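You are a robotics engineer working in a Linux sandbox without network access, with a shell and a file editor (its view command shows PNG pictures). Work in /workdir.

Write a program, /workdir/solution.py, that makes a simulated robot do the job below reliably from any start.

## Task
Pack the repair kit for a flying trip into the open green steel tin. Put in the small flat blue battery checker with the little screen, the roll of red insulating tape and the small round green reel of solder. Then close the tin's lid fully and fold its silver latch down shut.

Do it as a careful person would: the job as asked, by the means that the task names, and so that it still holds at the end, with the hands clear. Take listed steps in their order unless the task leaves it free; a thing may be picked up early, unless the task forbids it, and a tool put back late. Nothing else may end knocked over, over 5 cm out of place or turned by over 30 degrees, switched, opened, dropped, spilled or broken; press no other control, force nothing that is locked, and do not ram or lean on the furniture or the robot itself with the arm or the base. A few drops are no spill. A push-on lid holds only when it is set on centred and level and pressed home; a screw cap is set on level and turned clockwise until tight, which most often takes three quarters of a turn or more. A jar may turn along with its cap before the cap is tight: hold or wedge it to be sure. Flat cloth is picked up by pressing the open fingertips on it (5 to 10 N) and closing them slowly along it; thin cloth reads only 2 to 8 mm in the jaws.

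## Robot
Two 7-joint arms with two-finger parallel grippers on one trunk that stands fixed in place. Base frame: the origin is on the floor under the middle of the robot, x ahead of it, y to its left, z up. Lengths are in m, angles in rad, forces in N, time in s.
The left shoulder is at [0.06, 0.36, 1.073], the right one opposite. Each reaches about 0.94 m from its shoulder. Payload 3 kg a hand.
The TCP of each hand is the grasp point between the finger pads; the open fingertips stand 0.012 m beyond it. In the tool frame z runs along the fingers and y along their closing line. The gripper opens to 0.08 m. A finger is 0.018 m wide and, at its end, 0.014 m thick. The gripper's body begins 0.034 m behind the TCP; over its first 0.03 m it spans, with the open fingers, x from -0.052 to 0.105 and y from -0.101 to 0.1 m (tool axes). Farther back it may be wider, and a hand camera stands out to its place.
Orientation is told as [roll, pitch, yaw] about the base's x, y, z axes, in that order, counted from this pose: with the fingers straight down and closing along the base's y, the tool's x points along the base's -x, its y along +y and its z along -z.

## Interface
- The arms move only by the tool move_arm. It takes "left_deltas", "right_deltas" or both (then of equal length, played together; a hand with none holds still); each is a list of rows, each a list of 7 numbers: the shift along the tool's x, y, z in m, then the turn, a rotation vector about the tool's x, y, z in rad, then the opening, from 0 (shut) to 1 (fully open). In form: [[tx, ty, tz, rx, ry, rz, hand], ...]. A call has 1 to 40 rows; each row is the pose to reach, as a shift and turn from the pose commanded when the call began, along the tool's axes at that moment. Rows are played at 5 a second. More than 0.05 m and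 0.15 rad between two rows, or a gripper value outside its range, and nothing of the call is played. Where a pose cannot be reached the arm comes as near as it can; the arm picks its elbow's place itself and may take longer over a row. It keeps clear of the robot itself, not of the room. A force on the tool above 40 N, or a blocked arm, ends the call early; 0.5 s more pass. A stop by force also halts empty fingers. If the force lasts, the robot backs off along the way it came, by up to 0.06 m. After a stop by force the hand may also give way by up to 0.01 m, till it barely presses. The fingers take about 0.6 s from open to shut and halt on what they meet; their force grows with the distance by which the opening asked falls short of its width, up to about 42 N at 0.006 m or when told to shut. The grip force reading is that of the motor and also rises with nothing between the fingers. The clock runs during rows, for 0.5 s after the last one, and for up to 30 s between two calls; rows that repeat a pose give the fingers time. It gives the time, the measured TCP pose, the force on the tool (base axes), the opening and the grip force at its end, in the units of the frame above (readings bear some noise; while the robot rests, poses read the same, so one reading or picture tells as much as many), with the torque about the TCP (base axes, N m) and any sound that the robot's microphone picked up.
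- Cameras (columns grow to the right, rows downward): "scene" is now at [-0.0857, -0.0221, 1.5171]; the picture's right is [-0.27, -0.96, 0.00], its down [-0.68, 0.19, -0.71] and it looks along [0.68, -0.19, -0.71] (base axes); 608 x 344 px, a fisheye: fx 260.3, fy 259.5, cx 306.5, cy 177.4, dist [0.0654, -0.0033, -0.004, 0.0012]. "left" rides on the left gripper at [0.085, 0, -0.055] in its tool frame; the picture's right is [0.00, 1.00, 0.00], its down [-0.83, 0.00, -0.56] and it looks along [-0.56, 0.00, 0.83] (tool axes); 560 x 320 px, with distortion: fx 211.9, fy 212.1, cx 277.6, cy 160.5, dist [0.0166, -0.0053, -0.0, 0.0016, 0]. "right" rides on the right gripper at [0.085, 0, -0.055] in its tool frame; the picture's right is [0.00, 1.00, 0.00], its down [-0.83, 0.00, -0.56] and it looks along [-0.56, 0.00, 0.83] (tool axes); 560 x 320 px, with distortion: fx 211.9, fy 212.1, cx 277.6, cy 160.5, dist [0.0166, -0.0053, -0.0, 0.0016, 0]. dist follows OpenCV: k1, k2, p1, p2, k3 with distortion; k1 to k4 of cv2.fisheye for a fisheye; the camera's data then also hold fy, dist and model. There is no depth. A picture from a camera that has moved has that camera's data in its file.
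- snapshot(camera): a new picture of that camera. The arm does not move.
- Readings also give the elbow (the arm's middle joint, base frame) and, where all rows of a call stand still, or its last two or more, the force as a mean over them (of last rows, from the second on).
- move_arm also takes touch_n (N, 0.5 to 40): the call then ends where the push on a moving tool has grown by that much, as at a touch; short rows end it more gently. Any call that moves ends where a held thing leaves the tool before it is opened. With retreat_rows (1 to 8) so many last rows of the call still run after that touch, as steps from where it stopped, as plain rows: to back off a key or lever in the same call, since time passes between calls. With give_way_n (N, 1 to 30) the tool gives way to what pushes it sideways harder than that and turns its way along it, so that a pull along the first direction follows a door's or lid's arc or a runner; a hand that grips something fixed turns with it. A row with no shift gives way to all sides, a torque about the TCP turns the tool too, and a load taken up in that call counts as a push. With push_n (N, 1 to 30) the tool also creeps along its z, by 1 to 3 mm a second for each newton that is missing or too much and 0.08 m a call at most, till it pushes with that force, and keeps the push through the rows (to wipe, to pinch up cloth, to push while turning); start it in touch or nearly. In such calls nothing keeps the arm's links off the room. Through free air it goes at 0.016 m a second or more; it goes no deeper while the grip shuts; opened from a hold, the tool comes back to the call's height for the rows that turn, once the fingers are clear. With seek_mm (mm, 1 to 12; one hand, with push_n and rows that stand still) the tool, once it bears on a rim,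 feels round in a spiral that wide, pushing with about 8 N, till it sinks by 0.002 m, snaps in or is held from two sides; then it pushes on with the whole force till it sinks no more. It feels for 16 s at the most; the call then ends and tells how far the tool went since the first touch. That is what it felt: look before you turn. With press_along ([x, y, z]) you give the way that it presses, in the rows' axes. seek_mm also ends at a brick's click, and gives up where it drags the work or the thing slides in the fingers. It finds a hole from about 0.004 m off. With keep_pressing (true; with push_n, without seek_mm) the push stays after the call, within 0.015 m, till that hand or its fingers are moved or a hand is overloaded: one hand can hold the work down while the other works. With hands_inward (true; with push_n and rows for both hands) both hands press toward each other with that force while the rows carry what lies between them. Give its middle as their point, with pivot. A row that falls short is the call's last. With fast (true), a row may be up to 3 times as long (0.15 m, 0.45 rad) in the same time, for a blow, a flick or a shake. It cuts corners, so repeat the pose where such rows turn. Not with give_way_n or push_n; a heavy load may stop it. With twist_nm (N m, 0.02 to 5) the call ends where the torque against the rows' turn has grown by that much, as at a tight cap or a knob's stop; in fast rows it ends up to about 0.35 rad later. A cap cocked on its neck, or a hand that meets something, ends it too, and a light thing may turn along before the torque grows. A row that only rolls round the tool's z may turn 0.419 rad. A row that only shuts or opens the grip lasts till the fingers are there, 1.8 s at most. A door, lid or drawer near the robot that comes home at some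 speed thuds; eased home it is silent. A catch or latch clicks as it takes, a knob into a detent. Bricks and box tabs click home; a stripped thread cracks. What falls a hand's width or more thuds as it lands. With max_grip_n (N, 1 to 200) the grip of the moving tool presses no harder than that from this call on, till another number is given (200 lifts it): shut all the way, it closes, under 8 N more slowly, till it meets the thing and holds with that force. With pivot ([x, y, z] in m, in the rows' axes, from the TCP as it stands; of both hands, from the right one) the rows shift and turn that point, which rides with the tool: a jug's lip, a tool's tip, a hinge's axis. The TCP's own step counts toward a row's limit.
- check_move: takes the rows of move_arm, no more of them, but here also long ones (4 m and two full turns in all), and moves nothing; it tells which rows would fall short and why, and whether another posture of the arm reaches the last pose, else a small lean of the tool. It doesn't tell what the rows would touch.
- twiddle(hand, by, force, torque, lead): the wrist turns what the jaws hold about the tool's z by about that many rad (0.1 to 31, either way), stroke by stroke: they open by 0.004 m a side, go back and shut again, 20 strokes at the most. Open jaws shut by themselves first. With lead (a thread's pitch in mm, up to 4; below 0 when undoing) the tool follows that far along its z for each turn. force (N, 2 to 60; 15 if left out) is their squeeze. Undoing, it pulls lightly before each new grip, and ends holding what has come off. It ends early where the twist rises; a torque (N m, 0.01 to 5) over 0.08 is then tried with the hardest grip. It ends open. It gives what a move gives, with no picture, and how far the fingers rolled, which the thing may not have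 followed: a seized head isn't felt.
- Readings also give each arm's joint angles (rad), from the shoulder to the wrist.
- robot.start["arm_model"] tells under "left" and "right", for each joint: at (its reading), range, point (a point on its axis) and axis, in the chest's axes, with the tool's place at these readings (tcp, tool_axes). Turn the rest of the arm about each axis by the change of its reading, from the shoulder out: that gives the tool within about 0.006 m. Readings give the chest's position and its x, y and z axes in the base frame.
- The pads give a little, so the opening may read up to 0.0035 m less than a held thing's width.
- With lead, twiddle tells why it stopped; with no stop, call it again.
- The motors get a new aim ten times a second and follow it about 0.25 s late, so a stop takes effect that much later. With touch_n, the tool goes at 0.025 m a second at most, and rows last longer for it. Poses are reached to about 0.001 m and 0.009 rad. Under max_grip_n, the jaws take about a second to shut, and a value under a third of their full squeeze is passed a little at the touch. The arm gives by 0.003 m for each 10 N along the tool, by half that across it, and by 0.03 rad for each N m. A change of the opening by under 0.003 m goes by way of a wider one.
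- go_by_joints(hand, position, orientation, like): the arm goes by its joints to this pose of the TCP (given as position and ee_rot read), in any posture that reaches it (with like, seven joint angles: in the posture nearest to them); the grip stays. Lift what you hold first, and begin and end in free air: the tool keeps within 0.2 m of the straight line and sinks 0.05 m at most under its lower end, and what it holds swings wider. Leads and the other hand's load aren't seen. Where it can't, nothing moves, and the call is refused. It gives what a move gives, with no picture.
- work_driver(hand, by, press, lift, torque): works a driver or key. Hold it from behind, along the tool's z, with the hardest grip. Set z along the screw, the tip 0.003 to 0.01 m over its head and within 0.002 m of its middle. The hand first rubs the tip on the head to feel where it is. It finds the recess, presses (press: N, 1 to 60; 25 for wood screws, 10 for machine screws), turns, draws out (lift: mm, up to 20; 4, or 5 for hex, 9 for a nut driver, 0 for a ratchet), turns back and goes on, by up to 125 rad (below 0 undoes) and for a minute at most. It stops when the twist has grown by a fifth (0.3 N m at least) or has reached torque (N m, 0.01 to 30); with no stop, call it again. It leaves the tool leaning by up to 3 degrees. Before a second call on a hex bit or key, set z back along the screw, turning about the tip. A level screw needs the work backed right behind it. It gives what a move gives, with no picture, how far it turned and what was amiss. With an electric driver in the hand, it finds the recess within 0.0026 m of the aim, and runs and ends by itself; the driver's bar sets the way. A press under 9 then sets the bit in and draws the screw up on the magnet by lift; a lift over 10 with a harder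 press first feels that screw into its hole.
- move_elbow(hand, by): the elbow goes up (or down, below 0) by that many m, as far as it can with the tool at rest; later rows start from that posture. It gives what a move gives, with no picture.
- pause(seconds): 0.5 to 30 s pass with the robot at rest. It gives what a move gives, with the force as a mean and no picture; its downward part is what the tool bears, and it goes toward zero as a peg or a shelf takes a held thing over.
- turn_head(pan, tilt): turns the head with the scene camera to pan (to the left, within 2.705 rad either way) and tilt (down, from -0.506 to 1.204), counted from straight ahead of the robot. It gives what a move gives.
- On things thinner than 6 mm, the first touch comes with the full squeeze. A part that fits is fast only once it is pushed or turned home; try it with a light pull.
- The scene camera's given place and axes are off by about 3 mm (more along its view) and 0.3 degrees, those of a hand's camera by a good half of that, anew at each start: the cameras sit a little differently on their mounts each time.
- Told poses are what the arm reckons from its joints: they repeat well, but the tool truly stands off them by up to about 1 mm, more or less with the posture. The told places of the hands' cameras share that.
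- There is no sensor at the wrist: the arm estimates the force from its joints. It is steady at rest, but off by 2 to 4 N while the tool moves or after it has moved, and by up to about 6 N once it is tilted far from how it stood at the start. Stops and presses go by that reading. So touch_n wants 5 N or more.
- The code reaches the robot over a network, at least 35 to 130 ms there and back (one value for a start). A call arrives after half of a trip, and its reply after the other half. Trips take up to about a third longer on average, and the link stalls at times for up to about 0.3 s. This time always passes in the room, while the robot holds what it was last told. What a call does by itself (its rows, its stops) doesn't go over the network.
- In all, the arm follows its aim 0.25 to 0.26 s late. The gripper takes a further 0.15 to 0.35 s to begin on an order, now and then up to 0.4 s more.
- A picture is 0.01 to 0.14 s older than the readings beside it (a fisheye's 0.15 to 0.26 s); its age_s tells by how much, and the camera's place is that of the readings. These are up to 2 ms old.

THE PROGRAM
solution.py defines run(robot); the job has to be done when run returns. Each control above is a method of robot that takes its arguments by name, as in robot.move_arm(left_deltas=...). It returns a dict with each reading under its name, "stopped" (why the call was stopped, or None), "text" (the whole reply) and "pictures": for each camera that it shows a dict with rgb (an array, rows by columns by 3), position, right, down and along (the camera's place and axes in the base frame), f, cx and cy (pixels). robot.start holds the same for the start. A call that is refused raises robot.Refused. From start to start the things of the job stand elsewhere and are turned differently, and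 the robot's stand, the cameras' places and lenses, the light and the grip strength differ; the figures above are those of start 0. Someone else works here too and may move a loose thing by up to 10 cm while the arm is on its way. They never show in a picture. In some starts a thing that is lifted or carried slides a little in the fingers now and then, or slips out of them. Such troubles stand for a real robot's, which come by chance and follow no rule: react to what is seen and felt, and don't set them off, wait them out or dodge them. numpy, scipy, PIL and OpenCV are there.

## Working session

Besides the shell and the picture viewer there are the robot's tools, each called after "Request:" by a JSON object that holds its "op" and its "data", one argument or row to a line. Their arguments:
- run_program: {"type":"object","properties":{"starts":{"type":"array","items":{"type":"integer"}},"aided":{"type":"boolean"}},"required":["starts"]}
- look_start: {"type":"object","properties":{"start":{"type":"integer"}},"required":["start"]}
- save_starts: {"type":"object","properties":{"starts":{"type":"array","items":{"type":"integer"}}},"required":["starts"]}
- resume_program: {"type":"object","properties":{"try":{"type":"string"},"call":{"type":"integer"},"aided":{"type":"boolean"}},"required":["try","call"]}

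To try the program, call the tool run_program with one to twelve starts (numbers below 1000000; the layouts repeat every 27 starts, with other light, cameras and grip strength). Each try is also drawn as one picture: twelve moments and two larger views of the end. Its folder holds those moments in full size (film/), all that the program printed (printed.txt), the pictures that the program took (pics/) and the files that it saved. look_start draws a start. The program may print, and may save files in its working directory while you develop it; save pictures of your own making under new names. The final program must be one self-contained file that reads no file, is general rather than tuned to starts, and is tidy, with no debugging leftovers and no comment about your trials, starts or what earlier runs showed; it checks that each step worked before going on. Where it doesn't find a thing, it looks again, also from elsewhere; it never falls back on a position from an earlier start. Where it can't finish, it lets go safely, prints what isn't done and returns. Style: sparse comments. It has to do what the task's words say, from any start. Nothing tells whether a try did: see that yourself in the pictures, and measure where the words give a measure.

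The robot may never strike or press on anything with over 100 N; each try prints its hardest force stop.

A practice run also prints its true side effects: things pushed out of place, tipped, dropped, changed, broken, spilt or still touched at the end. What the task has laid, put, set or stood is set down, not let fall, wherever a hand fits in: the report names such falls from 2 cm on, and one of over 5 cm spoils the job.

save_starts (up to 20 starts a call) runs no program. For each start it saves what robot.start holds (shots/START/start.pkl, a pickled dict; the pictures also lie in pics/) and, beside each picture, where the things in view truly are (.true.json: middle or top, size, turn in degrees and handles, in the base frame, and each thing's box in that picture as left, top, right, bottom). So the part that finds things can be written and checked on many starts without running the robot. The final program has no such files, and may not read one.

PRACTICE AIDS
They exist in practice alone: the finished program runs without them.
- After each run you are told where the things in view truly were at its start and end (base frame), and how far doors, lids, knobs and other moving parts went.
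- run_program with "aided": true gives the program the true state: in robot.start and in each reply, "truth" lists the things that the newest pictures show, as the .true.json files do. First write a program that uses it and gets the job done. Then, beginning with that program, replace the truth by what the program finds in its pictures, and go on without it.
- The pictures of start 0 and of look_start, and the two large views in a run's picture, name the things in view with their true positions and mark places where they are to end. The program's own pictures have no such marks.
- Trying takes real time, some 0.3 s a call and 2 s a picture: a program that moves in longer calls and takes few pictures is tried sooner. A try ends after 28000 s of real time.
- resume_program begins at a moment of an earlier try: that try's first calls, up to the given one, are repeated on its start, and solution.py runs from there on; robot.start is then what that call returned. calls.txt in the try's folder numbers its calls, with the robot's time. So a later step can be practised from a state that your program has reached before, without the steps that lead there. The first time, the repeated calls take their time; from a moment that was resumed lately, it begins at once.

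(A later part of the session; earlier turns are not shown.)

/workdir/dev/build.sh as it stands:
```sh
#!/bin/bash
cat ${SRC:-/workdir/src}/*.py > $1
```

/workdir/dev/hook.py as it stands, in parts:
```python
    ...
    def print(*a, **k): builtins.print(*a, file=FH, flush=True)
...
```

```bash
cd /workdir; python3 dev/lg.py 2 024_start260:16,17,18,20; python3 - <<'E'
import glob,re,numpy as np
rows=[];first=[]
for f in sorted(glob.glob('runs/02[0-4]_*/dev.log')):
    T={}
    for l in open(f):
        m=re.match(r'\s+view#(\d+) (\w+) tint=\[(.*)\]',l)
        if m: T.setdefault(m[2],[]).append((int(m[1]),np.array(m[3].split(),float)))
    for c,v in T.items():
        if len(v)<2: continue
        a=v[1][1]; first.append((np.abs(v[0][1]-a).max(),f,c,*a))
        for k,t in v[2:]:
            rows.append((np.abs(t-a).max(),f,c,k,t,a))
d=np.array([r[0] for r in rows]); print(len(d),np.percentile(d,[50,90,95,99,100]))
seen=set()
for r in sorted(rows,key=lambda r:-r[0]):
    if (r[1],r[2]) in seen or r[0]<0.04: continue
    seen.add((r[1],r[2])); print(r)
print(sorted(first)[-8:])
A=np.array([f[3:] for f in first]); print(A.min(0),A.max(0),A.mean(0),A.std(0))
E
sed -n 96,104p runs/024_start263/dev.log | cut -c1-200; grep -n "tin is not" -B14 runs/024_start263/dev.log | cut -c1-200
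```

```text
1178 [0.01 0.04 0.07 0.22 0.23]
(np.float64(0.23000000000000004), 'runs/024_start260/dev.log', 'left', 23, array([-0.06, -0.34]), array([ 0.13, -0.11]))
(np.float64(0.18), 'runs/024_start263/dev.log', 'left', 29, array([-0.05, -0.28]), array([ 0.13, -0.13]))
(np.float64(0.12000000000000002), 'runs/020_start74/dev.log', 'scene', 23, array([ 0.24, -0.34]), array([ 0.18, -0.22]))
(np.float64(0.10999999999999999), 'runs/020_start74/dev.log', 'left', 10, array([ 0.31, -0.41]), array([ 0.24, -0.3 ]))
(np.float64(0.10999999999999999), 'runs/023_start225/dev.log', 'left', 26, array([ 0.07, -0.19]), array([ 0.18, -0.18]))
(np.float64(0.1), 'runs/022_start236/dev.log', 'left', 39, array([ 0.1 , -0.07]), array([ 0.19, -0.17]))
(np.float64(0.08000000000000002), 'runs/023_start218/dev.log', 'right', 23, array([ 0.06, -0.06]), array([ 0.14, -0.12]))
(np.float64(0.07), 'runs/022_start218/dev.log', 'right', 28, array([ 0.06, -0.06]), array([ 0.13, -0.12]))
(np.float64(0.06), 'runs/024_start246/dev.log', 'left', 29, array([ 0.16, -0.22]), array([ 0.13, -0.16]))
(np.float64(0.05000000000000002), 'runs/023_start229/dev.log', 'right', 23, array([ 0.09, -0.03]), array([ 0.14, -0.06]))
(np.float64(0.05000000000000002), 'runs/023_start231/dev.log', 'left', 25, array([ 0.11, -0.09]), array([ 0.14, -0.14]))
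(np.float64(0.04999999999999999), 'runs/022_start219/dev.log', 'left', 21, array([ 0.15, -0.24]), array([ 0.15, -0.19]))
(np.float64(0.04999999999999999), 'runs/022_start224/dev.log', 'right', 29, array([ 0.19, -0.18]), array([ 0.14, -0.13]))
(np.float64(0.04999999999999999), 'runs/023_start226/dev.log', 'right', 17, array([ 0.07, -0.06]), array([ 0.12, -0.08]))
(np.float64(0.04999999999999999), 'runs/023_start229/dev.log', 'left', 28, array([ 0.07, -0.04]), array([ 0.12, -0.07]))
(np.float64(0.04000000000000001), 'runs/022_start220/dev.log', 'right', 28, array([ 0.14, -0.1 ]), array([ 0.18, -0.14]))
(np.float64(0.04000000000000001), 'runs/022_start228/dev.log', 'right', 15, array([ 0.06, -0.04]), array([ 0.1 , -0.07]))
(np.float64(0.04000000000000001), 'runs/023_start222/dev.log', 'right', 15, array([ 0.15, -0.07]), array([ 0.19, -0.09]))
(np.float64(0.04000000000000001), 'runs/023_start222/dev.log', 'left', 6, array([ 0.13, -0.1 ]), array([ 0.17, -0.13]))
(np.float64(0.04000000000000001), 'runs/023_start225/dev.log', 'scene', 19, array([ 0.08, -0.12]), array([ 0.11, -0.16]))
(np.float64(0.04000000000000001), 'runs/024_start255/dev.log', 'right', 23, array([ 0.08, -0.1 ]), array([ 0.12, -0.14]))
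(np.float64(0.04000000000000001), 'runs/024_start255/dev.log', 'left', 28, array([ 0.06, -0.08]), array([ 0.1 , -0.11]))
(np.float64(0.04000000000000001), 'runs/024_start262/dev.log', 'right', 15, array([ 0.09, -0.09]), array([ 0.13, -0.1 ]))
[(np.float64(0.01999999999999999), 'runs/022_start236/dev.log', 'left', np.float64(0.19), np.float64(-0.17)), (np.float64(0.01999999999999999), 'runs/023_start225/dev.log', 'left', np.float64(0.18), np.float64(-0.18)), (np.float64(0.01999999999999999), 'runs/024_start254/dev.log', 'left', np.float64(0.12), np.float64(-0.09)), (np.float64(0.01999999999999999), 'runs/024_start269/dev.log', 'scene', np.float64(0.2), np.float64(-0.17)), (np.float64(0.020000000000000004), 'runs/022_start223/dev.log', 'left', np.float64(0.13), np.float64(-0.11)), (np.float64(0.020000000000000004), 'runs/024_start260/dev.log', 'left', np.float64(0.13), np.float64(-0.11)), (np.float64(0.020000000000000018), 'runs/022_start220/dev.log', 'left', np.float64(0.14), np.float64(-0.11)), (np.float64(0.07999999999999999), 'runs/020_start74/dev.log', 'left', np.float64(0.24), np.float64(-0.3))]
[ 0.01 -0.3 ] [ 0.28 -0.03] [ 0.13692982 -0.13122807] [0.04129753 0.04296348]
    fit_tape n=1 m=1.00 [ 0.708 -0.279  0.9    0.   ] 
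      115.4 move right rows=13 {'touch_n': 8} p=[0.7248, -0.297, 0.9597] r=[0.0, 30.0, -45.0] F=[1.5, -0.7, -2.6] w=0.0801  
    view#16 right tint=[ 0.17 -0.16]
    fit_tape n=1 m=1.00 [ 0.708 -0.279  0.9    0.   ] 
    fit_tape n=1 m=1.00 [ 0.708 -0.279  0.9    0.   ] 
      118.6 move right rows=12 {'touch_n': 8} p=[0.7079, -0.2797, 0.9159] r=[0.0, 30.0, -45.0] F=[1.1, 0.1, -1.4] w=0.0801  
      120.6 move right rows=5  p=[0.7079, -0.2797, 0.916] r=[0.0, 30.0, -45.0] F=[0.8, 0.1, -1.3] w=0.0615  
      123.1 move right rows=6  p=[0.7459, -0.3157, 1.0023] r=[0.0, 30.0, -45.0] F=[0.2, -0.5, -1.8] w=0.0615  
      127.5 go_b right dq=0.06  p=[0.7676, -0.3347, 1.1749] r=[0.0, 8.0, 79.0] F=[-0.5, -0.2, -0.2] w=0.0615  
210-      273.6 move left rows=6  p=[0.6482, 0.2675, 1.0165] r=[-0.0, 0.0, -150.0] F=[0.9, -0.6, -0.4] w=0.0612  
211-      274.6 go_b left dq=0.03  p=[0.6579, 0.2855, 1.0695] r=[1.0, 4.0, -151.0] F=[0.0, -0.5, 0.2] w=0.0612  
212-      277.0 go_b left dq=0.02  p=[0.6852, 0.0883, 1.1098] r=[4.0, -4.0, -156.0] F=[1.3, -0.4, 0.3] w=0.0612  
213-      278.6 go_b left dq=0.06  p=[0.6988, 0.0187, 1.0872] r=[-0.0, -18.0, -143.0] F=[0.4, 0.9, 1.7] w=0.0612  
214-  > put_in ['tape'] sim=279 real=473
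215-    view#29 left tint=[-0.05 -0.28]
216-    view#30 scene tint=[ 0.19 -0.17]
217-    fit_tin n=2 m=0.40 [0.68  0.013 0.9   2.299 1.71 ] 
218-    fit_tin n=2 m=0.56 [0.663 0.013 0.889 4.303 1.71 ] 
219-    fit_tin n=2 m=0.56 [0.663 0.013 0.889 4.301 1.71 ] 
220-    fit_tin n=2 m=0.56 [0.663 0.013 0.889 4.301 1.71 ] 
221-    fit_tin n=2 m=0.46 [0.643 0.004 0.904 1.272 0.   ] 
222-    fit_tin n=2 m=0.46 [0.643 0.004 0.904 4.413 0.   ] 
223-    fit_tin n=2 m=0.46 [0.63  0.002 0.912 1.386 0.   ] 
224:Trouble: the tin is not to be seen where it was.
```

View /tmp/s.png

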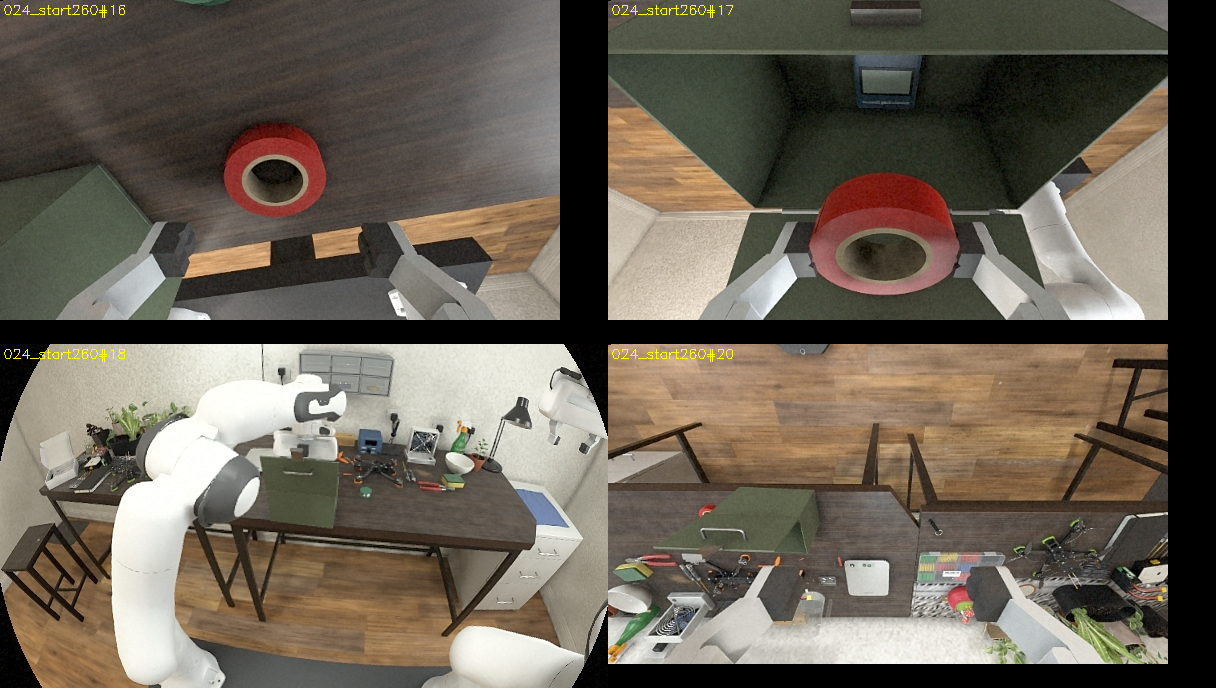

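```bash
cd /workdir; ls runs/024_start264; grep -n -i "refus" runs/024_start{251,263,264}/calls.txt | cut -c1-500; sed -n 12,22p runs/024_start264/calls.txt | cut -c1-400; cat src/b_arm.py
```

```text
calls.txt
dev.log
film
film.png
log.pkl
pics
printed.txt
solution.py
12 32.1 s move_arm
13 32.3 s snapshot
14 36.1 s move_arm
15 38.2 s move_arm
16 40.0 s move_arm
17 41.1 s go_by_joints
18 45.5 s move_arm
19 48.9 s move_arm
20 50.6 s move_arm
21 52.2 s move_arm
22 54.4 s go_by_joints


# ---------------------------------------------------------------- arm model

def hand_spheres():
    body = [(x, y, z, 0.014) for x, y, z in grid((-0.017, 0.017), np.linspace(-0.087, 0.087, 9), (-0.048, -0.095))]
    body += [(0, y, -0.068, 0.03) for y in np.linspace(-0.07, 0.07, 5)]
    body += [(0, y, -0.125, 0.028) for y in (-0.07, 0.07)]
    block = [(-0.039, y, z, 0.014) for y, z in grid((-0.008, 0.008), (-0.058, -0.073))]
    stalk = [(x, 0, -0.1055 + 0.4 * x, 0.0052) for x in np.arange(0.032, 0.08, 0.004)]
    camera = [(0.094, 0, -0.067, 0.022)]
    wrist = [(x, y, -0.123, 0.015) for x, y in ((0.03, 0), (-0.03, 0), (0.02, 0.022), (0.02, -0.022),
                                                 (-0.02, 0.022), (-0.02, -0.022))]
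    wrist += [(0, 0, z, 0.045) for z in (-0.15, -0.18, -0.21, -0.245)]
    return np.array(body + block + stalk + camera + wrist)


HAND_SPHERES = hand_spheres()
FINGER_SPHERES = np.array([(0, 0.007, 0.003, 0.009), (0, 0.011, -0.010, 0.010), (0, 0.015, -0.025, 0.012)])
# Along the forearm from the wrist's middle, towards the robot's middle, radius.
FOREARM_SPHERES = np.array([(0, 0, 0.05), (0, 0.045, 0.052), (0, 0.085, 0.052), (-0.06, 0.088, 0.036),
                            (-0.10, 0.08, 0.034), (-0.14, 0.068, 0.036), (-0.18, 0.04, 0.046),
                            (-0.22, 0.01, 0.056), (-0.27, 0, 0.057), (-0.32, 0, 0.058)])


def tool_spheres(p, R, width):
    """Centres and radii of spheres that cover the gripper at these poses."""
    fingers = FINGER_SPHERES + [0, width / 2, 0, 0]
    local = np.vstack([fingers, fingers * [1, -1, 1, 1], HAND_SPHERES])
    return p[..., None, :] + local[:, :3] @ transposed(R), local[:, 3]


class Arm:
    """Kinematics of one arm; every method takes whole batches of postures."""
    UPPER, FORE, HAND = np.array([0.0825, 0, 0.316]), np.array([-0.0825, 0, 0.384]), np.array([-0.088, 0, 0.207])

    def __init__(self, side, start):
        model = start["arm_model"][side]
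        self.side = side
        self.shoulder = np.array(start["chest position"]) + model["point"][0]
        self.inward = -np.sign(self.shoulder[1])
        self.sign = np.where(np.arange(7) % 2 == 0, np.sign(model["axis"][0][2]), 1.0)
        self.low, self.high = np.array(model["range"]).T

    def frames(self, q):
        q = q * self.sign
        F = [turn(2, q[..., 0])]
        for i in range(1, 7):
            F.append(F[-1] @ turn(2 - i % 2, q[..., i]))
        elbow = self.shoulder + F[2] @ self.UPPER
        wrist = elbow + F[3] @ self.FORE
        return F, elbow, wrist, wrist + F[5] @ self.HAND

    def pose(self, q):
        F, _, _, p = self.frames(q)
        return p, F[6]

    def slack(self, q):
        """Distance to the nearest joint limit or to the stretched arm."""
        limits = np.minimum(q - self.low, self.high - q).min(-1)
        return np.minimum(limits, q[..., 3] - 0.55)

    def swivel(self, q):
        """Angle of the elbow from its highest place."""
        F, _, wrist, _ = self.frames(q)
        level = unit(np.cross(EZ, wrist - self.shoulder))
        return np.arccos(np.clip((F[3][..., 1] * level).sum(-1), -1, 1))

    def postures(self, poses, step=0.08):
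        """Joint angles that reach the poses, and the index of the pose for each."""
        p, R = poses[:, :3], axes_of(poses)
        rolls = np.arange(self.low[6] + 0.1, self.high[6] - 0.09, step) * self.sign[6]
        index, q7 = np.repeat(np.arange(len(p)), len(rolls)), np.tile(rolls, len(p))
        R6 = R[index] @ turn(2, -q7)
        reach = apply(transposed(R6), p[index] - R6 @ self.HAND - self.shoulder)
        a, b = np.linalg.norm(self.UPPER), np.linalg.norm(self.FORE)
        bend = ((reach ** 2).sum(-1) - a * a - b * b) / (2 * a * b)
        q4 = np.arccos(np.clip(bend, -1, 1)) + np.arccos(self.UPPER @ self.FORE / (a * b))
        seen = turn(1, -q4) @ self.UPPER + self.FORE
        side = -reach[:, 1] / seen[:, 0]
        ok = (np.abs(bend) < 1) & (np.abs(side) < 1)
        index, q7, q4, R6, reach, seen, side = (v[ok] for v in (index, q7, q4, R6, reach, seen, side))
        found = []
        for q5, flip in itertools.product((np.arcsin(side), wrap(np.pi - np.arcsin(side))), (1, -1)):
            q6 = wrap(np.arctan2(seen[:, 0] * np.cos(q5), seen[:, 2]) - np.arctan2(reach[:, 0], reach[:, 2]))
            R3 = R6 @ turn(1, -q6) @ turn(2, -q5) @ turn(1, -q4)
            q1 = np.arctan2(flip * R3[:, 1, 2], flip * R3[:, 0, 2])
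            q2 = flip * np.arccos(np.clip(R3[:, 2, 2], -1, 1))
            q3 = np.arctan2(flip * R3[:, 2, 1], -flip * R3[:, 2, 0])
            found.append(np.stack([q1, q2, q3, q4, q5, q6, q7], -1) * self.sign)
        q, index = np.concatenate(found), np.tile(index, 4)
        ok = (self.slack(q) > 0.1) & (np.abs(q[:, 0]) < 2.0) & (self.swivel(q) < rad(100))
        return q[ok], index[ok]

    def follow(self, q, poses, margin=0.06):
        """The postures that the robot's least-motion control takes along poses, and whether it gets through."""
        q, P, R = np.array(q, float), poses[..., :3], axes_of(poses)
        path, ok = [], np.ones(len(q), bool)
        for t in range(P.shape[1]):
            before = q
            for _ in range(3):
                F, elbow, wrist, p = self.frames(q)
                axes = np.stack([F[i][..., 2 - i % 2] for i in range(7)], 1) * self.sign[:, None]
                points = np.stack([np.broadcast_to(self.shoulder, p.shape)] * 3 + [elbow, wrist, wrist, p], 1)
                J = np.concatenate([np.cross(axes, p[:, None] - points), axes], -1)
                D = R[:, t] @ transposed(F[6])
                miss = np.concatenate([P[:, t] - p, (D - transposed(D))[:, (2, 0, 1), (1, 2, 0)] / 2], -1)
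                step = apply(J, np.linalg.solve(transposed(J) @ J + 1e-5 * np.eye(6), miss[..., None])[..., 0])
                q = q + np.clip(step, -0.5, 0.5)
            ok &= (np.abs(miss).max(-1) < 0.003) & (np.abs(q - before).max(-1) < 0.8)
            ok &= (self.slack(q) > margin) & (q[:, 3] > 0.53 + 3 * margin)
            path.append(q)
        return np.stack(path, 1), ok

    def link_spheres(self, q):
        F, elbow, wrist, _ = self.frames(q)
        along, across = F[4][..., None, :, 2], F[4][..., None, :, 1] * self.inward
        fore = wrist[..., None, :] + FOREARM_SPHERES[:, :1] * along + FOREARM_SPHERES[:, 1:2] * across
        hinge = F[3][..., 1]
        rest = np.stack([wrist - 0.044 * F[5][..., 0], elbow - 0.06 * hinge, elbow + 0.06 * hinge,
                         self.shoulder + 0.2 * F[2][..., 2], self.shoulder + 0.1 * F[2][..., 2]], -2)
        return np.concatenate([fore, rest], -2), np.r_[FOREARM_SPHERES[:, 2], 0.05, 0.065, 0.065, 0.06, 0.06]

    def spheres(self, q, width):
        parts = tool_spheres(*self.pose(q), width), self.link_spheres(q)
        return np.concatenate([c for c, _ in parts], -2), np.concatenate([r for _, r in parts])


# ---------------------------------------------------------------- the tin

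def box_distance(P, middle, half):
    d = np.abs(P - np.float32(middle)) - np.float32(half)
    outside = np.maximum(d, 0)
    return np.sqrt((outside * outside).sum(-1)) + np.minimum(d.max(-1), 0)


class Tin:
    """Place of the tin, with the angles of its lid and latch."""

    def __init__(self, x, y, z, yaw, lid=LID_OPEN, latch=LATCH_OPEN):
        self.origin, self.yaw, self.lid, self.latch = np.array([x, y, z]), yaw, lid, latch
        self.axes = turn(2, yaw)

    def place(self):
        return np.r_[self.origin, self.yaw, self.lid]

    def hinged(self, lid, latch):
        return Tin(*self.origin, self.yaw, lid, latch)

    def world(self, P):
        return self.origin + np.asarray(P, float) @ self.axes.T

    def local(self, P):
        return (P - self.origin) @ self.axes

    def lid_frame(self):
        """Origin and axes in the tin's frame: -y runs from the hinge to the free edge, z out of the top."""
        return HINGE, turn(0, -self.lid)

    def latch_frame(self):
        """Origin and axes in the tin's frame: -y runs to the latch's tip, z out of its face."""
        origin, axes = self.lid_frame()
        return origin + axes @ [0, -LATCH_HINGE, 0.001], turn(0, np.pi / 2 - self.lid - self.latch)

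    def on_lid(self, P):
        origin, axes = self.lid_frame()
        return self.world(origin + np.asarray(P, float) @ axes.T)

    def on_latch(self, P):
        origin, axes = self.latch_frame()
        return self.world(origin + np.asarray(P, float) @ axes.T)

    def hides(self, eye, P):
        """Whether a wall or the lid stands between the eye and the points."""
        eye, P = self.local(eye), self.local(P)
        origin, axes = self.lid_frame()
        box, lid = ((0, 0, TIN_H / 2), (TIN_X, TIN_Y, TIN_H / 2)), ((0, -0.066, 0), (TIN_X, 0.07, 1))
        plates = [(eye, P, k, side * box[1][k], *box) for k in (0, 1) for side in (-1, 1)]
        plates.append(((eye - origin) @ axes, (P - origin) @ axes, 2, 0, *lid))
        hidden = False
        for a, b, k, level, middle, half in plates:
            t = ((level - a[..., k]) / (b[..., k] - a[..., k] + 1e-12))[..., None]
            within = np.abs(a + t * (b - a) - middle) < np.add(half, 0.003)
            hidden = hidden | (within & (t > 0) & (t < 1)).all(-1)
        return hidden

    def beside(self, P):
        return (np.abs(self.local(P)[..., :2]) > (TIN_X, TIN_Y)).any(-1)

    def distance(self, P, with_latch=True):
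        """Signed distance of points from the walls, the lid, its handle and the latch."""
        P = self.local(P).astype(np.float32)
        outline = box_distance(P[..., :2], 0, (TIN_X - WALL / 2, TIN_Y - WALL / 2))
        d = np.hypot(outline, np.maximum(P[..., 2] - TIN_H + WALL / 2, 0)) - WALL / 2
        origin, axes = self.lid_frame()
        L = (P - np.float32(origin)) @ np.float32(axes)
        d = np.minimum(d, box_distance(L, (0, -0.066, 0.001), (0.111, 0.067, 0.002)))
        d = np.minimum(d, box_distance(L, (0, -0.1, 0.016), (0.048, 0.004, 0.015)))
        if with_latch:
            origin, axes = self.latch_frame()
            L = (P - np.float32(origin)) @ np.float32(axes)
            d = np.minimum(d, box_distance(L, (0, -0.027, 0.007), (0.016, 0.028, 0.007)))
        return d
```

```bash
cd /workdir; sed -n 230,500p src/c_plan.py; cat dev/offline.py
```

```text
def spread(order, head, tail):
    """The first few of a ranking and a thinning sample of the rest."""
    if len(order) <= head + tail:
        return order
    return order[np.unique(np.r_[np.arange(head), np.geomspace(head, len(order) - 1, tail).astype(int)])]


def plan_entries(space, name, target):
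    """The target's poses that this arm can go down to, each with a posture."""
    arm, width = space.arm, opening_for(name)
    above = risen(target.poses, target.ways_out, target.rim + 0.045)
    reachable = np.unique(arm.postures(above, 0.15)[1])
    q, index, awkward = space.postures(target.poses[reachable], width, TIGHT)
    index = reachable[index]
    cost = target.cost[index] + awkward
    keep = spread(np.argsort(cost + 80 * target.poses[index, 2]), 300, 500)
    path, ok = arm.follow(q[keep], between(np.stack([target.poses, above], 1)[index[keep]], [4]))
    keep = spread(keep[ok & (space.gap(path, width) > TIGHT).all(-1)], 30, 120)
    return Plan(q=q[keep], poses=target.poses[index[keep]], ways_out=target.ways_out[index[keep]], cost=cost[keep],
                rest=target.rest, rim=target.rim, tilt_cost=target.tilt_cost)


def plan_grasps(space, bench, name, place):
    """The grasps that this arm can take while its camera sees the thing, with the postures that hover before them."""
    width = opening_for(name)
    poses, cost = grasp_poses(name, place)
    hovers = backed(poses, APPROACH)
    fine = space.tool_gap(hovers, width) > 0.008
    fine &= space.sees(hovers[:, :3] + axes_of(hovers) @ CAMERA_AT, place[:3] + 0.02 * EZ)
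    poses, cost = poses[fine], cost[fine] + bench.crowding(poses[fine], width)
    q, index, awkward = space.postures(poses, width, TIGHT + 0.002)
    keep = spread(np.argsort(cost[index] + awkward), 150, 350)
    poses, cost = poses[index[keep]], cost[index[keep]] + awkward[keep]
    path, ok = space.arm.follow(q[keep], between(np.stack([poses, backed(poses, APPROACH)], 1), [3]))
    ok &= (space.gap(path, width) > [TIGHT, TIGHT, TIGHT, 0.008]).all(-1)
    return poses[ok], path[ok, -1], cost[ok]


def plan_carry(space, bench, name, place, entries):
    """The cheapest way for this arm to take a thing to one of the entries, or None."""
    arm, tin, width = space.arm, space.tin, opening_for(name)
    grasps, hovers, grasp_cost = plan_grasps(space, bench, name, place) if len(entries.q) else ([], [], [])
    if not len(grasps):
        return None
    load = (thing_spheres(name, place) - grasps[:, None, :3]) @ axes_of(grasps)
    r, g = grid(np.arange(len(entries.q)), np.arange(len(grasps))).astype(int).T
    held = entries.poses[r, None, :3] + load[g] @ transposed(axes_of(entries.poses))[r]
    drop, fall = held[..., 2].min(-1) - 0.01 - entries.rest, held[..., 2].mean(-1) - 0.01 - entries.rest
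    cost = entries.cost[r] + grasp_cost[g] + entries.tilt_cost * np.abs(grasps[g, 4] - entries.poses[r, 4])
    cost += 30 * fall + 1.2 * ramp(fall, 0.02, 0.026) + 150 * np.maximum(fall - 0.031, 0) + 25 * drop
    fine = np.flatnonzero((drop > 0) & (fall < HIGHEST_FALL))
    room = tin.distance(held[fine]).min(-1) - 0.01
    cost[fine] += 100 * np.maximum(0.014 - room, 0)
    fine = fine[room > TIGHT]
    rank = cost[fine] + 0.4 * np.linalg.norm((hovers[g[fine]] - entries.q[r[fine]]) * JOINT_WEIGHTS, axis=-1)
    fine = spread(fine[np.argsort(rank)], 100, 300)
    r, g, drop, fall, cost = (v[fine] for v in (r, g, drop, fall, cost))

    goals = entries.poses[r]
    above = risen(goals, entries.ways_out[r], entries.rim + goals[:, 2] - drop - entries.rest + 0.03)
    path, ok = arm.follow(entries.q[r], between(np.stack([goals, above], 1), [5]))
    ok &= (space.gap(path, width, load=load[g, None]) > np.r_[[TIGHT] * 5, 0.007]).all(-1)
    best, tried = None, []
    for k in np.flatnonzero(ok):
        ends = np.array([hovers[g[k]], path[k, -1]])
        if any(np.abs((ends - other) * JOINT_WEIGHTS).max() < 0.3 for other in tried):
            continue
        tried.append(ends)
        way = space.route(*ends, width, load[g[k]], bench)
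        if way:
            best = cheapest([best, Plan(side=arm.side, cost=cost[k] + 1.5 * way[0], start=ends[0], grasp=grasps[g[k]],
                                        load=load[g[k]], way=way[1], above=above[k], goal=goals[k], fall=fall[k],
                                        drop=drop[k], spot=None)])
        if len(tried) >= (3 if best else 8):
            break
    return best


def cheapest(plans):
    return min(filter(None, plans), key=lambda plan: plan.cost, default=None)


def reach_cost(space, poses, width):
    """For each pose, how awkward it is to reach; without end where it cannot be done."""
    _, index, awkward = space.postures(poses.reshape(-1, 6), width, TIGHT)
    cost = np.full(poses.size // 6, np.inf)
    np.minimum.at(cost, index, awkward)
    return cost.reshape(poses.shape[:-1])


def plan_relay(spaces, bench, name, place, entries, limit):
    """A carry to a bare spot from which the thing goes into the tin for less than the limit, or None."""
    tin, things, width = spaces[0].tin, spaces[0].things, opening_for(name)
    spots = tin.origin + grid(*[np.arange(-0.45, 0.46, 0.025)] * 2, [0])
    room = np.minimum(bench.free(spots, things), tin.distance(spots + 0.02 * EZ) - 0.01)
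    spots, room = spots[room > 0.052], room[room > 0.052]
    poses = np.zeros((len(spots), 24, 6))
    poses[..., :3], poses[..., 4:] = spots[:, None] + 0.02 * EZ, grid(rad([-20, 0, 20]), np.arange(8) * np.pi / 4)
    reach = [np.sort(reach_cost(space, poses, width) + np.abs(poses[..., 4]))[:, :2].mean(-1) for space in spaces]
    firsts = [i for i, space in enumerate(spaces) if len(plan_grasps(space, bench, name, place)[0])]
    seconds = [j for j in (0, 1) if len(entries[j].q)]
    remote = 2 * np.linalg.norm(spots - tin.world([0, -0.15, 0]), axis=-1) + 10 * np.maximum(0.08 - room, 0)
    turns = (0, 1, -1, 2) if name == "checker" else (0,)
    options = [(reach[i][k] + reach[j][k] + entries[j].cost.min() + remote[k] + 0.15 * abs(n), i, j, k, n)
               for i in firsts for j in seconds for k in range(len(spots)) for n in turns]
    tried, best = [], None
    for cost, i, j, k, n in sorted(options):
        if not np.isfinite(cost) or len(tried) > (3 if best else 12):
            break
        if any((i, j, n) == other and np.linalg.norm(spots[k] - at) < 0.045 for other, at in tried):
            continue
        tried.append(((i, j, n), spots[k]))
        spot = np.r_[spots[k], tin.yaw + n * np.pi / 4]
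        onward = plan_carry(spaces[j], bench, name, spot, entries[j])
        if onward and onward.cost < limit:
            landings = plan_entries(spaces[i], name, bench_target(bench, name, spot))
            plan = plan_carry(spaces[i], bench, name, place, landings)
            if plan:
                plan.spot, plan.cost = spot, onward.cost + 0.5 * plan.cost
                best = cheapest([best, plan])
    return best


def plan_stroke(space, bench, point, width, shifts, shift_cost):
    """A way to bring the fingertips down to a point and on by one of the shifts, or None."""
    angles = grid((0,) if width else rad([-12, 0, 12]), rad([-20, -10, 0, 15, 30]), rad(np.arange(0, 360, 15)))
    poses = np.c_[np.tile(point, (len(angles), 1)), angles]
    poses = shifted(backed(poses, 0.012), 0.009 * np.abs(np.sin(angles[:, 1:2])) * EZ)
    q, index, awkward = space.postures(poses, width, TIGHT + 0.002)
    a, b = grid(np.arange(len(q)), np.arange(len(shifts))).astype(int).T
    cost = (awkward + np.abs(poses[index, 3:5]) @ [3, 1.5] + bench.crowding(poses[index], width))[a] + shift_cost[b]
    for batch in in_batches(cost):
        first = poses[index[a[batch]]]
        last = shifted(first, shifts[b[batch]])
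        keys = np.stack([backed(first, 0.08), first, last, backed(last, 0.08)], 1)
        back, ok_back = space.arm.follow(q[a[batch]], between(keys[:, 1::-1], [3]))
        path, ok = space.arm.follow(q[a[batch]], between(keys[:, 1:], [4, 3]))
        ok &= ok_back & (space.gap(np.concatenate([back, path], 1), width) > TIGHT).all(-1)
        if ok.any():
            k = ok.argmax()
            return Plan(side=space.arm.side, cost=cost[batch[k]], keys=keys[k], start=back[k, -1], width=width)
    return None


def plan_drag(space, bench, name, place):
    """A stroke that draws a thing out of a tight place with the fingertips pressed on its top, or None."""
    tin = space.tin
    length, heading = grid((0.05, 0.08, 0.11), rad(np.arange(0, 360, 20))).T
    shifts = length[:, None] * turn(2, heading)[:, :, 0]
    track = place[:3] + shifts[:, None] * np.linspace(0, 1, 6)[:, None]
    gaps = np.array(bench.gaps(track, space.things) + [tin.distance(track + 0.01 * EZ)])
    room = np.minimum(bench.free(track[:, -1], space.things), gaps[-1, :, -1])
    open_air = np.minimum(tin.distance(track[:, -1] + 0.05 * EZ), tin.distance(track[:, -1] + 0.25 * EZ))
    cost = 20 * np.maximum(0.15 - open_air, 0) + 30 * np.maximum(0.085 - room, 0) + 3 * length
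    cost[(gaps < np.minimum(gaps[..., :1] - 0.004, 0.045)).any((0, 2))] = np.inf
    top = place[:3] + turn(2, place[3]) @ ([0, -0.006, 0.02] if name == "checker" else [0, 0, SIZES[name][2]])
    return plan_stroke(space, bench, top, 0.036 * (name == "tape"), shifts, cost)


def plan_topple(space, bench, place, height):
    """A stroke that tips a thing which stands on edge over onto its face, or None."""
    plans = []
    for way in turn(2, place[3] + np.array([0, np.pi]))[:, :, 0]:
        lands = place[:3] + (0.015 + 0.6 * height) * way
        room = min(bench.free(lands, space.things), space.tin.distance(lands + 0.02 * EZ))
        cost = 40 * max(0.09 - room, 0) + 20 * bench.off_bench(lands)
        point = place[:3] - 0.042 * way + 0.7 * height * EZ
        plans.append(plan_stroke(space, bench, point, 0.0, way[None] * (0.03 + 0.4 * height), np.array([cost])))
    return cheapest(plans)


def plan_view(space, target, q_now, avoid):
    """Postures, best first, from which the hand's camera sees a point."""
    pitch, yaw, far = grid(rad([-35, -20, -5, 10, 25]), rad(np.arange(0, 360, 20)), (0.28, 0.34, 0.4)).T
    poses = np.c_[np.zeros((len(yaw), 4)), pitch, yaw]
    R = axes_of(poses)
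    eyes = target - far[:, None] * (R @ CAMERA_AIM)
    poses[:, :3] = eyes - R @ CAMERA_AT
    slant = np.arccos(-(R @ CAMERA_AIM)[:, 2])
    cost = slant + 3 * (far - far.min())
    for eye in avoid:
        cost += 12 * np.maximum(0.2 - np.linalg.norm(eyes - eye, axis=-1), 0)
    fine = space.sees(eyes, target) & (poses[:, 2] > space.tin.origin[2] + 0.16)
    q, index, awkward = space.postures(poses[fine], 0.08, 0.03)
    cost = cost[fine][index] + awkward + 0.12 * np.abs(q - q_now).sum(-1)
    order = np.argsort(cost)
    return q[order], cost[order]


LATCH_GRIP = np.array([0, -0.033, 0.008])
LID_STEPS = np.linspace(0, 1, 11)


def lid_poses(tin, flip, roll, pitch_open, pitch_shut, steps=LID_STEPS):
    """Poses that pinch the latch by its edges while the lid swings shut; the latch swivels between the pads."""
    places = np.array([tin.hinged(tin.lid * (1 - s), tin.latch).on_latch(LATCH_GRIP) for s in steps])
    poses = np.zeros((len(flip), len(steps), 6))
    poses[..., :3] = places
    lean = pitch_open[:, None] + (pitch_shut - pitch_open)[:, None] * steps
    poses[..., 3] = roll[:, None]
    poses[..., 4] = lean * flip[:, None]
    poses[..., 5] = tin.yaw + flip[:, None] * np.pi / 2
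    return poses


def plan_lid(space):
    arm, tin = space.arm, space.tin
    options = grid((1, -1), rad([-14, -7, 0, 7, 14]), rad(np.arange(-60, 61, 15)), rad([-60, -45, -30, -15, 0, 15]))
    poses = lid_poses(tin, *options.T)
    shut = tin.hinged(0, tin.latch)
    fine = space.tool_gap(poses[:, -1], 0.056, shut, False) > 0.005
    options, poses = options[fine], poses[fine]
    q, index, awkward = space.postures(poses[:, 0], 0.07, 0.005, with_latch=False)
    _, roll, first, last = options[index].T
    # Turning the hand along with the lid lessens the slip between the pads.
    cost = awkward + 6 * np.abs(roll) + 0.4 * (last - first) + 0.6 * np.abs(last + 0.3) + 0.4 * np.abs(first)
    for batch in in_batches(cost):
        swing = poses[index[batch]]
        leave = shifted(swing[:, -1:], 0.04 * EZ)
        path, ok = arm.follow(q[batch], np.concatenate([swing, leave], 1))
        back, ok_back = arm.follow(q[batch], np.stack([backed(swing[:, 0], d) for d in (0.03, 0.06)], 1))
        ok &= ok_back
        batch, path, back = batch[ok], path[ok], back[ok]
        ok = (space.gap(back, 0.07, with_latch=False) > [0.005, 0.012]).all(-1)
        for t, s in enumerate(np.r_[LID_STEPS, 1]):
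            ok &= space.gap(path[:, t], 0.056, tin.hinged(tin.lid * (1 - s), tin.latch), False) > 0.005
        if ok.any():
            batch, path, back = batch[ok], path[ok], back[ok]
            total = cost[batch] + space.awkwardness(path).max(-1)
            k = total.argmin()
            return Plan(side=arm.side, cost=total[k], start=back[k, -1], grip=options[index[batch[k]]][:, None])
    return None


LATCH_FACE = -TIN_Y - 0.009
FOLD_STEPS = (3, 2, 2, 2)


def fold_poses(tin, roll, pitch, yaw, low):
    """Poses that take the shut fingertips down onto the latch and then press it against the front wall."""
    poses = np.zeros((len(yaw), 5, 6))
    poses[..., 3:] = np.c_[roll, pitch, yaw][:, None]
    tips = grid((-0.009, 0.009), (-0.012, 0.012), (0.012,)) @ transposed(axes_of(poses[:, 0]))
    lead = np.c_[tips[..., 0].mean(-1), tips[..., 1].max(-1), tips[..., 2].min(-1)]
    track = np.array([(0, -0.021, 0.08), (0, -0.021, 0.03), (0, -0.017, 0.005), (0, -0.01, 0), (0, 0, 0)])
    poses[..., :3] = tin.world(track + (np.c_[0 * low, 0 * low + LATCH_FACE, low] - lead)[:, None])
    poses[..., 5] += tin.yaw
    return poses


def plan_fold(space):
    arm, tin = space.arm, space.tin
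    yaws = rad([-130, -110, -90, -70, -50, 50, 70, 90, 110, 130])
    options = grid(rad([-20, -10, 0, 10, 20]), rad(np.arange(-40, 41, 10)), yaws, (0.097, 0.102, 0.107))
    keys = fold_poses(tin, *options.T)
    q, index, awkward = space.postures(keys[:, -1], 0.0, TIGHT, with_latch=False)
    lean = axes_of(keys[index, 0])[:, :, 2] @ tin.axes
    roll, _, yaw, low = options[index].T
    cost = awkward + 2 * np.abs(lean[:, 1] - 0.25) + 1.5 * np.abs(roll) + np.abs(np.cos(yaw)) + 60 * (low - 0.097)
    for batch in in_batches(cost):
        path, ok = arm.follow(q[batch], between(keys[index[batch], ::-1], FOLD_STEPS[::-1]))
        batch, path = batch[ok], path[ok]
        ok = (space.gap(path, 0.0, with_latch=False) > TIGHT).all(-1) & (space.gap(path[:, -1], 0.0) > 0.008)
        if ok.any():
            batch, path = batch[ok], path[ok]
            total = cost[batch] + space.awkwardness(path).max(-1)
            k = total.argmin()
            return Plan(side=arm.side, cost=total[k], start=path[k, -1], grip=options[index[batch[k]]][:, None])
    return None
import sys; sys.path.insert(0,'dev')
from see_test import *
def setup(s):
    T=truth(s); st=pickle.load(open(f'shots/{s}/start.pkl','rb')); arms={h:Arm(h,st) for h in HANDS}
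    t=T['steel battery tin']; tin=Tin(*(np.array([*t['centre'][:2],0.9])+turn(2,rad(t['yaw']))@[0,0.003,0]),rad(t['yaw']))
    things={n:np.array([*T[m]['centre'][:2],0.9,rad(T[m]['yaw'])]) for n,m in NAMES.items()}
    park={}
    for h in HANDS:
        q,_=arms[h].postures(np.array([[0.33,-0.44*arms[h].inward,1.4,0,0,0]]),0.02); park[h]=q[(arms[h].swivel(q)+np.abs(q[:,2])).argmin()]
    B=Bench(start_views(s),tin,things)
    return arms,tin,things,park,B
def show(p):
    P=arms[p.side].pose(between(np.array([p.start]+p.way),[8]*len(p.way)))[0]
    return f" {p.side} c={p.cost:.1f} fall={p.fall*1000:.0f}/{p.drop*1000:.0f} g_p={np.degrees(p.grasp[4]):.0f} rel={np.degrees(p.goal[3:5]).round()} hops={len(p.way)} zmax={P[:,2].max():.2f} xmin={P[:,0].min():.2f}"
if __name__=='__main__':
  for s in map(int,sys.argv[1:] or range(27)):
    arms,tin,things,park,B=setup(s); print('start',s,'yaw',round(np.degrees(tin.yaw)))
    support=TIN_FLOOR
    for n in NAMES:
        place=things.pop(n); target=tin_target(tin,n,tin.world([0,-.014,support])); t0=time.time()
        sp=[Space(arms[h],tin,things,arms[o].spheres(park[o],0.08)) for h,o in zip(HANDS,HANDS[::-1])]
        en=[plan_entries(x,n,target) for x in sp]
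        for attempt in range(3):
            p=cheapest(plan_carry(x,B,n,place,e) for x,e in zip(sp,en)); out=f'   {n:8s}'+(show(p) if p else ' none')
            if p and (p.fall<0.036 or attempt): break
            r=plan_relay(sp,B,n,place,en,p.cost-1 if p else 99)
            if r: print(out,'-> relay',show(r),r.spot.round(2),f'{time.time()-t0:.1f}s'); place=r.spot; continue
            if p: out+=' (no better relay)'; break
            if attempt: break
            d=cheapest(plan_drag(x,B,n,place) for x in sp)
            if not d: break
            place=place+np.r_[d.keys[2,:2]-d.keys[1,:2],0,0]; print(out,'-> drag',d.side,round(d.cost,1),np.degrees(d.keys[1,3:]).round(),place.round(2),f'{time.time()-t0:.1f}s')
        print(out,f'{time.time()-t0:.1f}s',flush=True); support+=0.02
```

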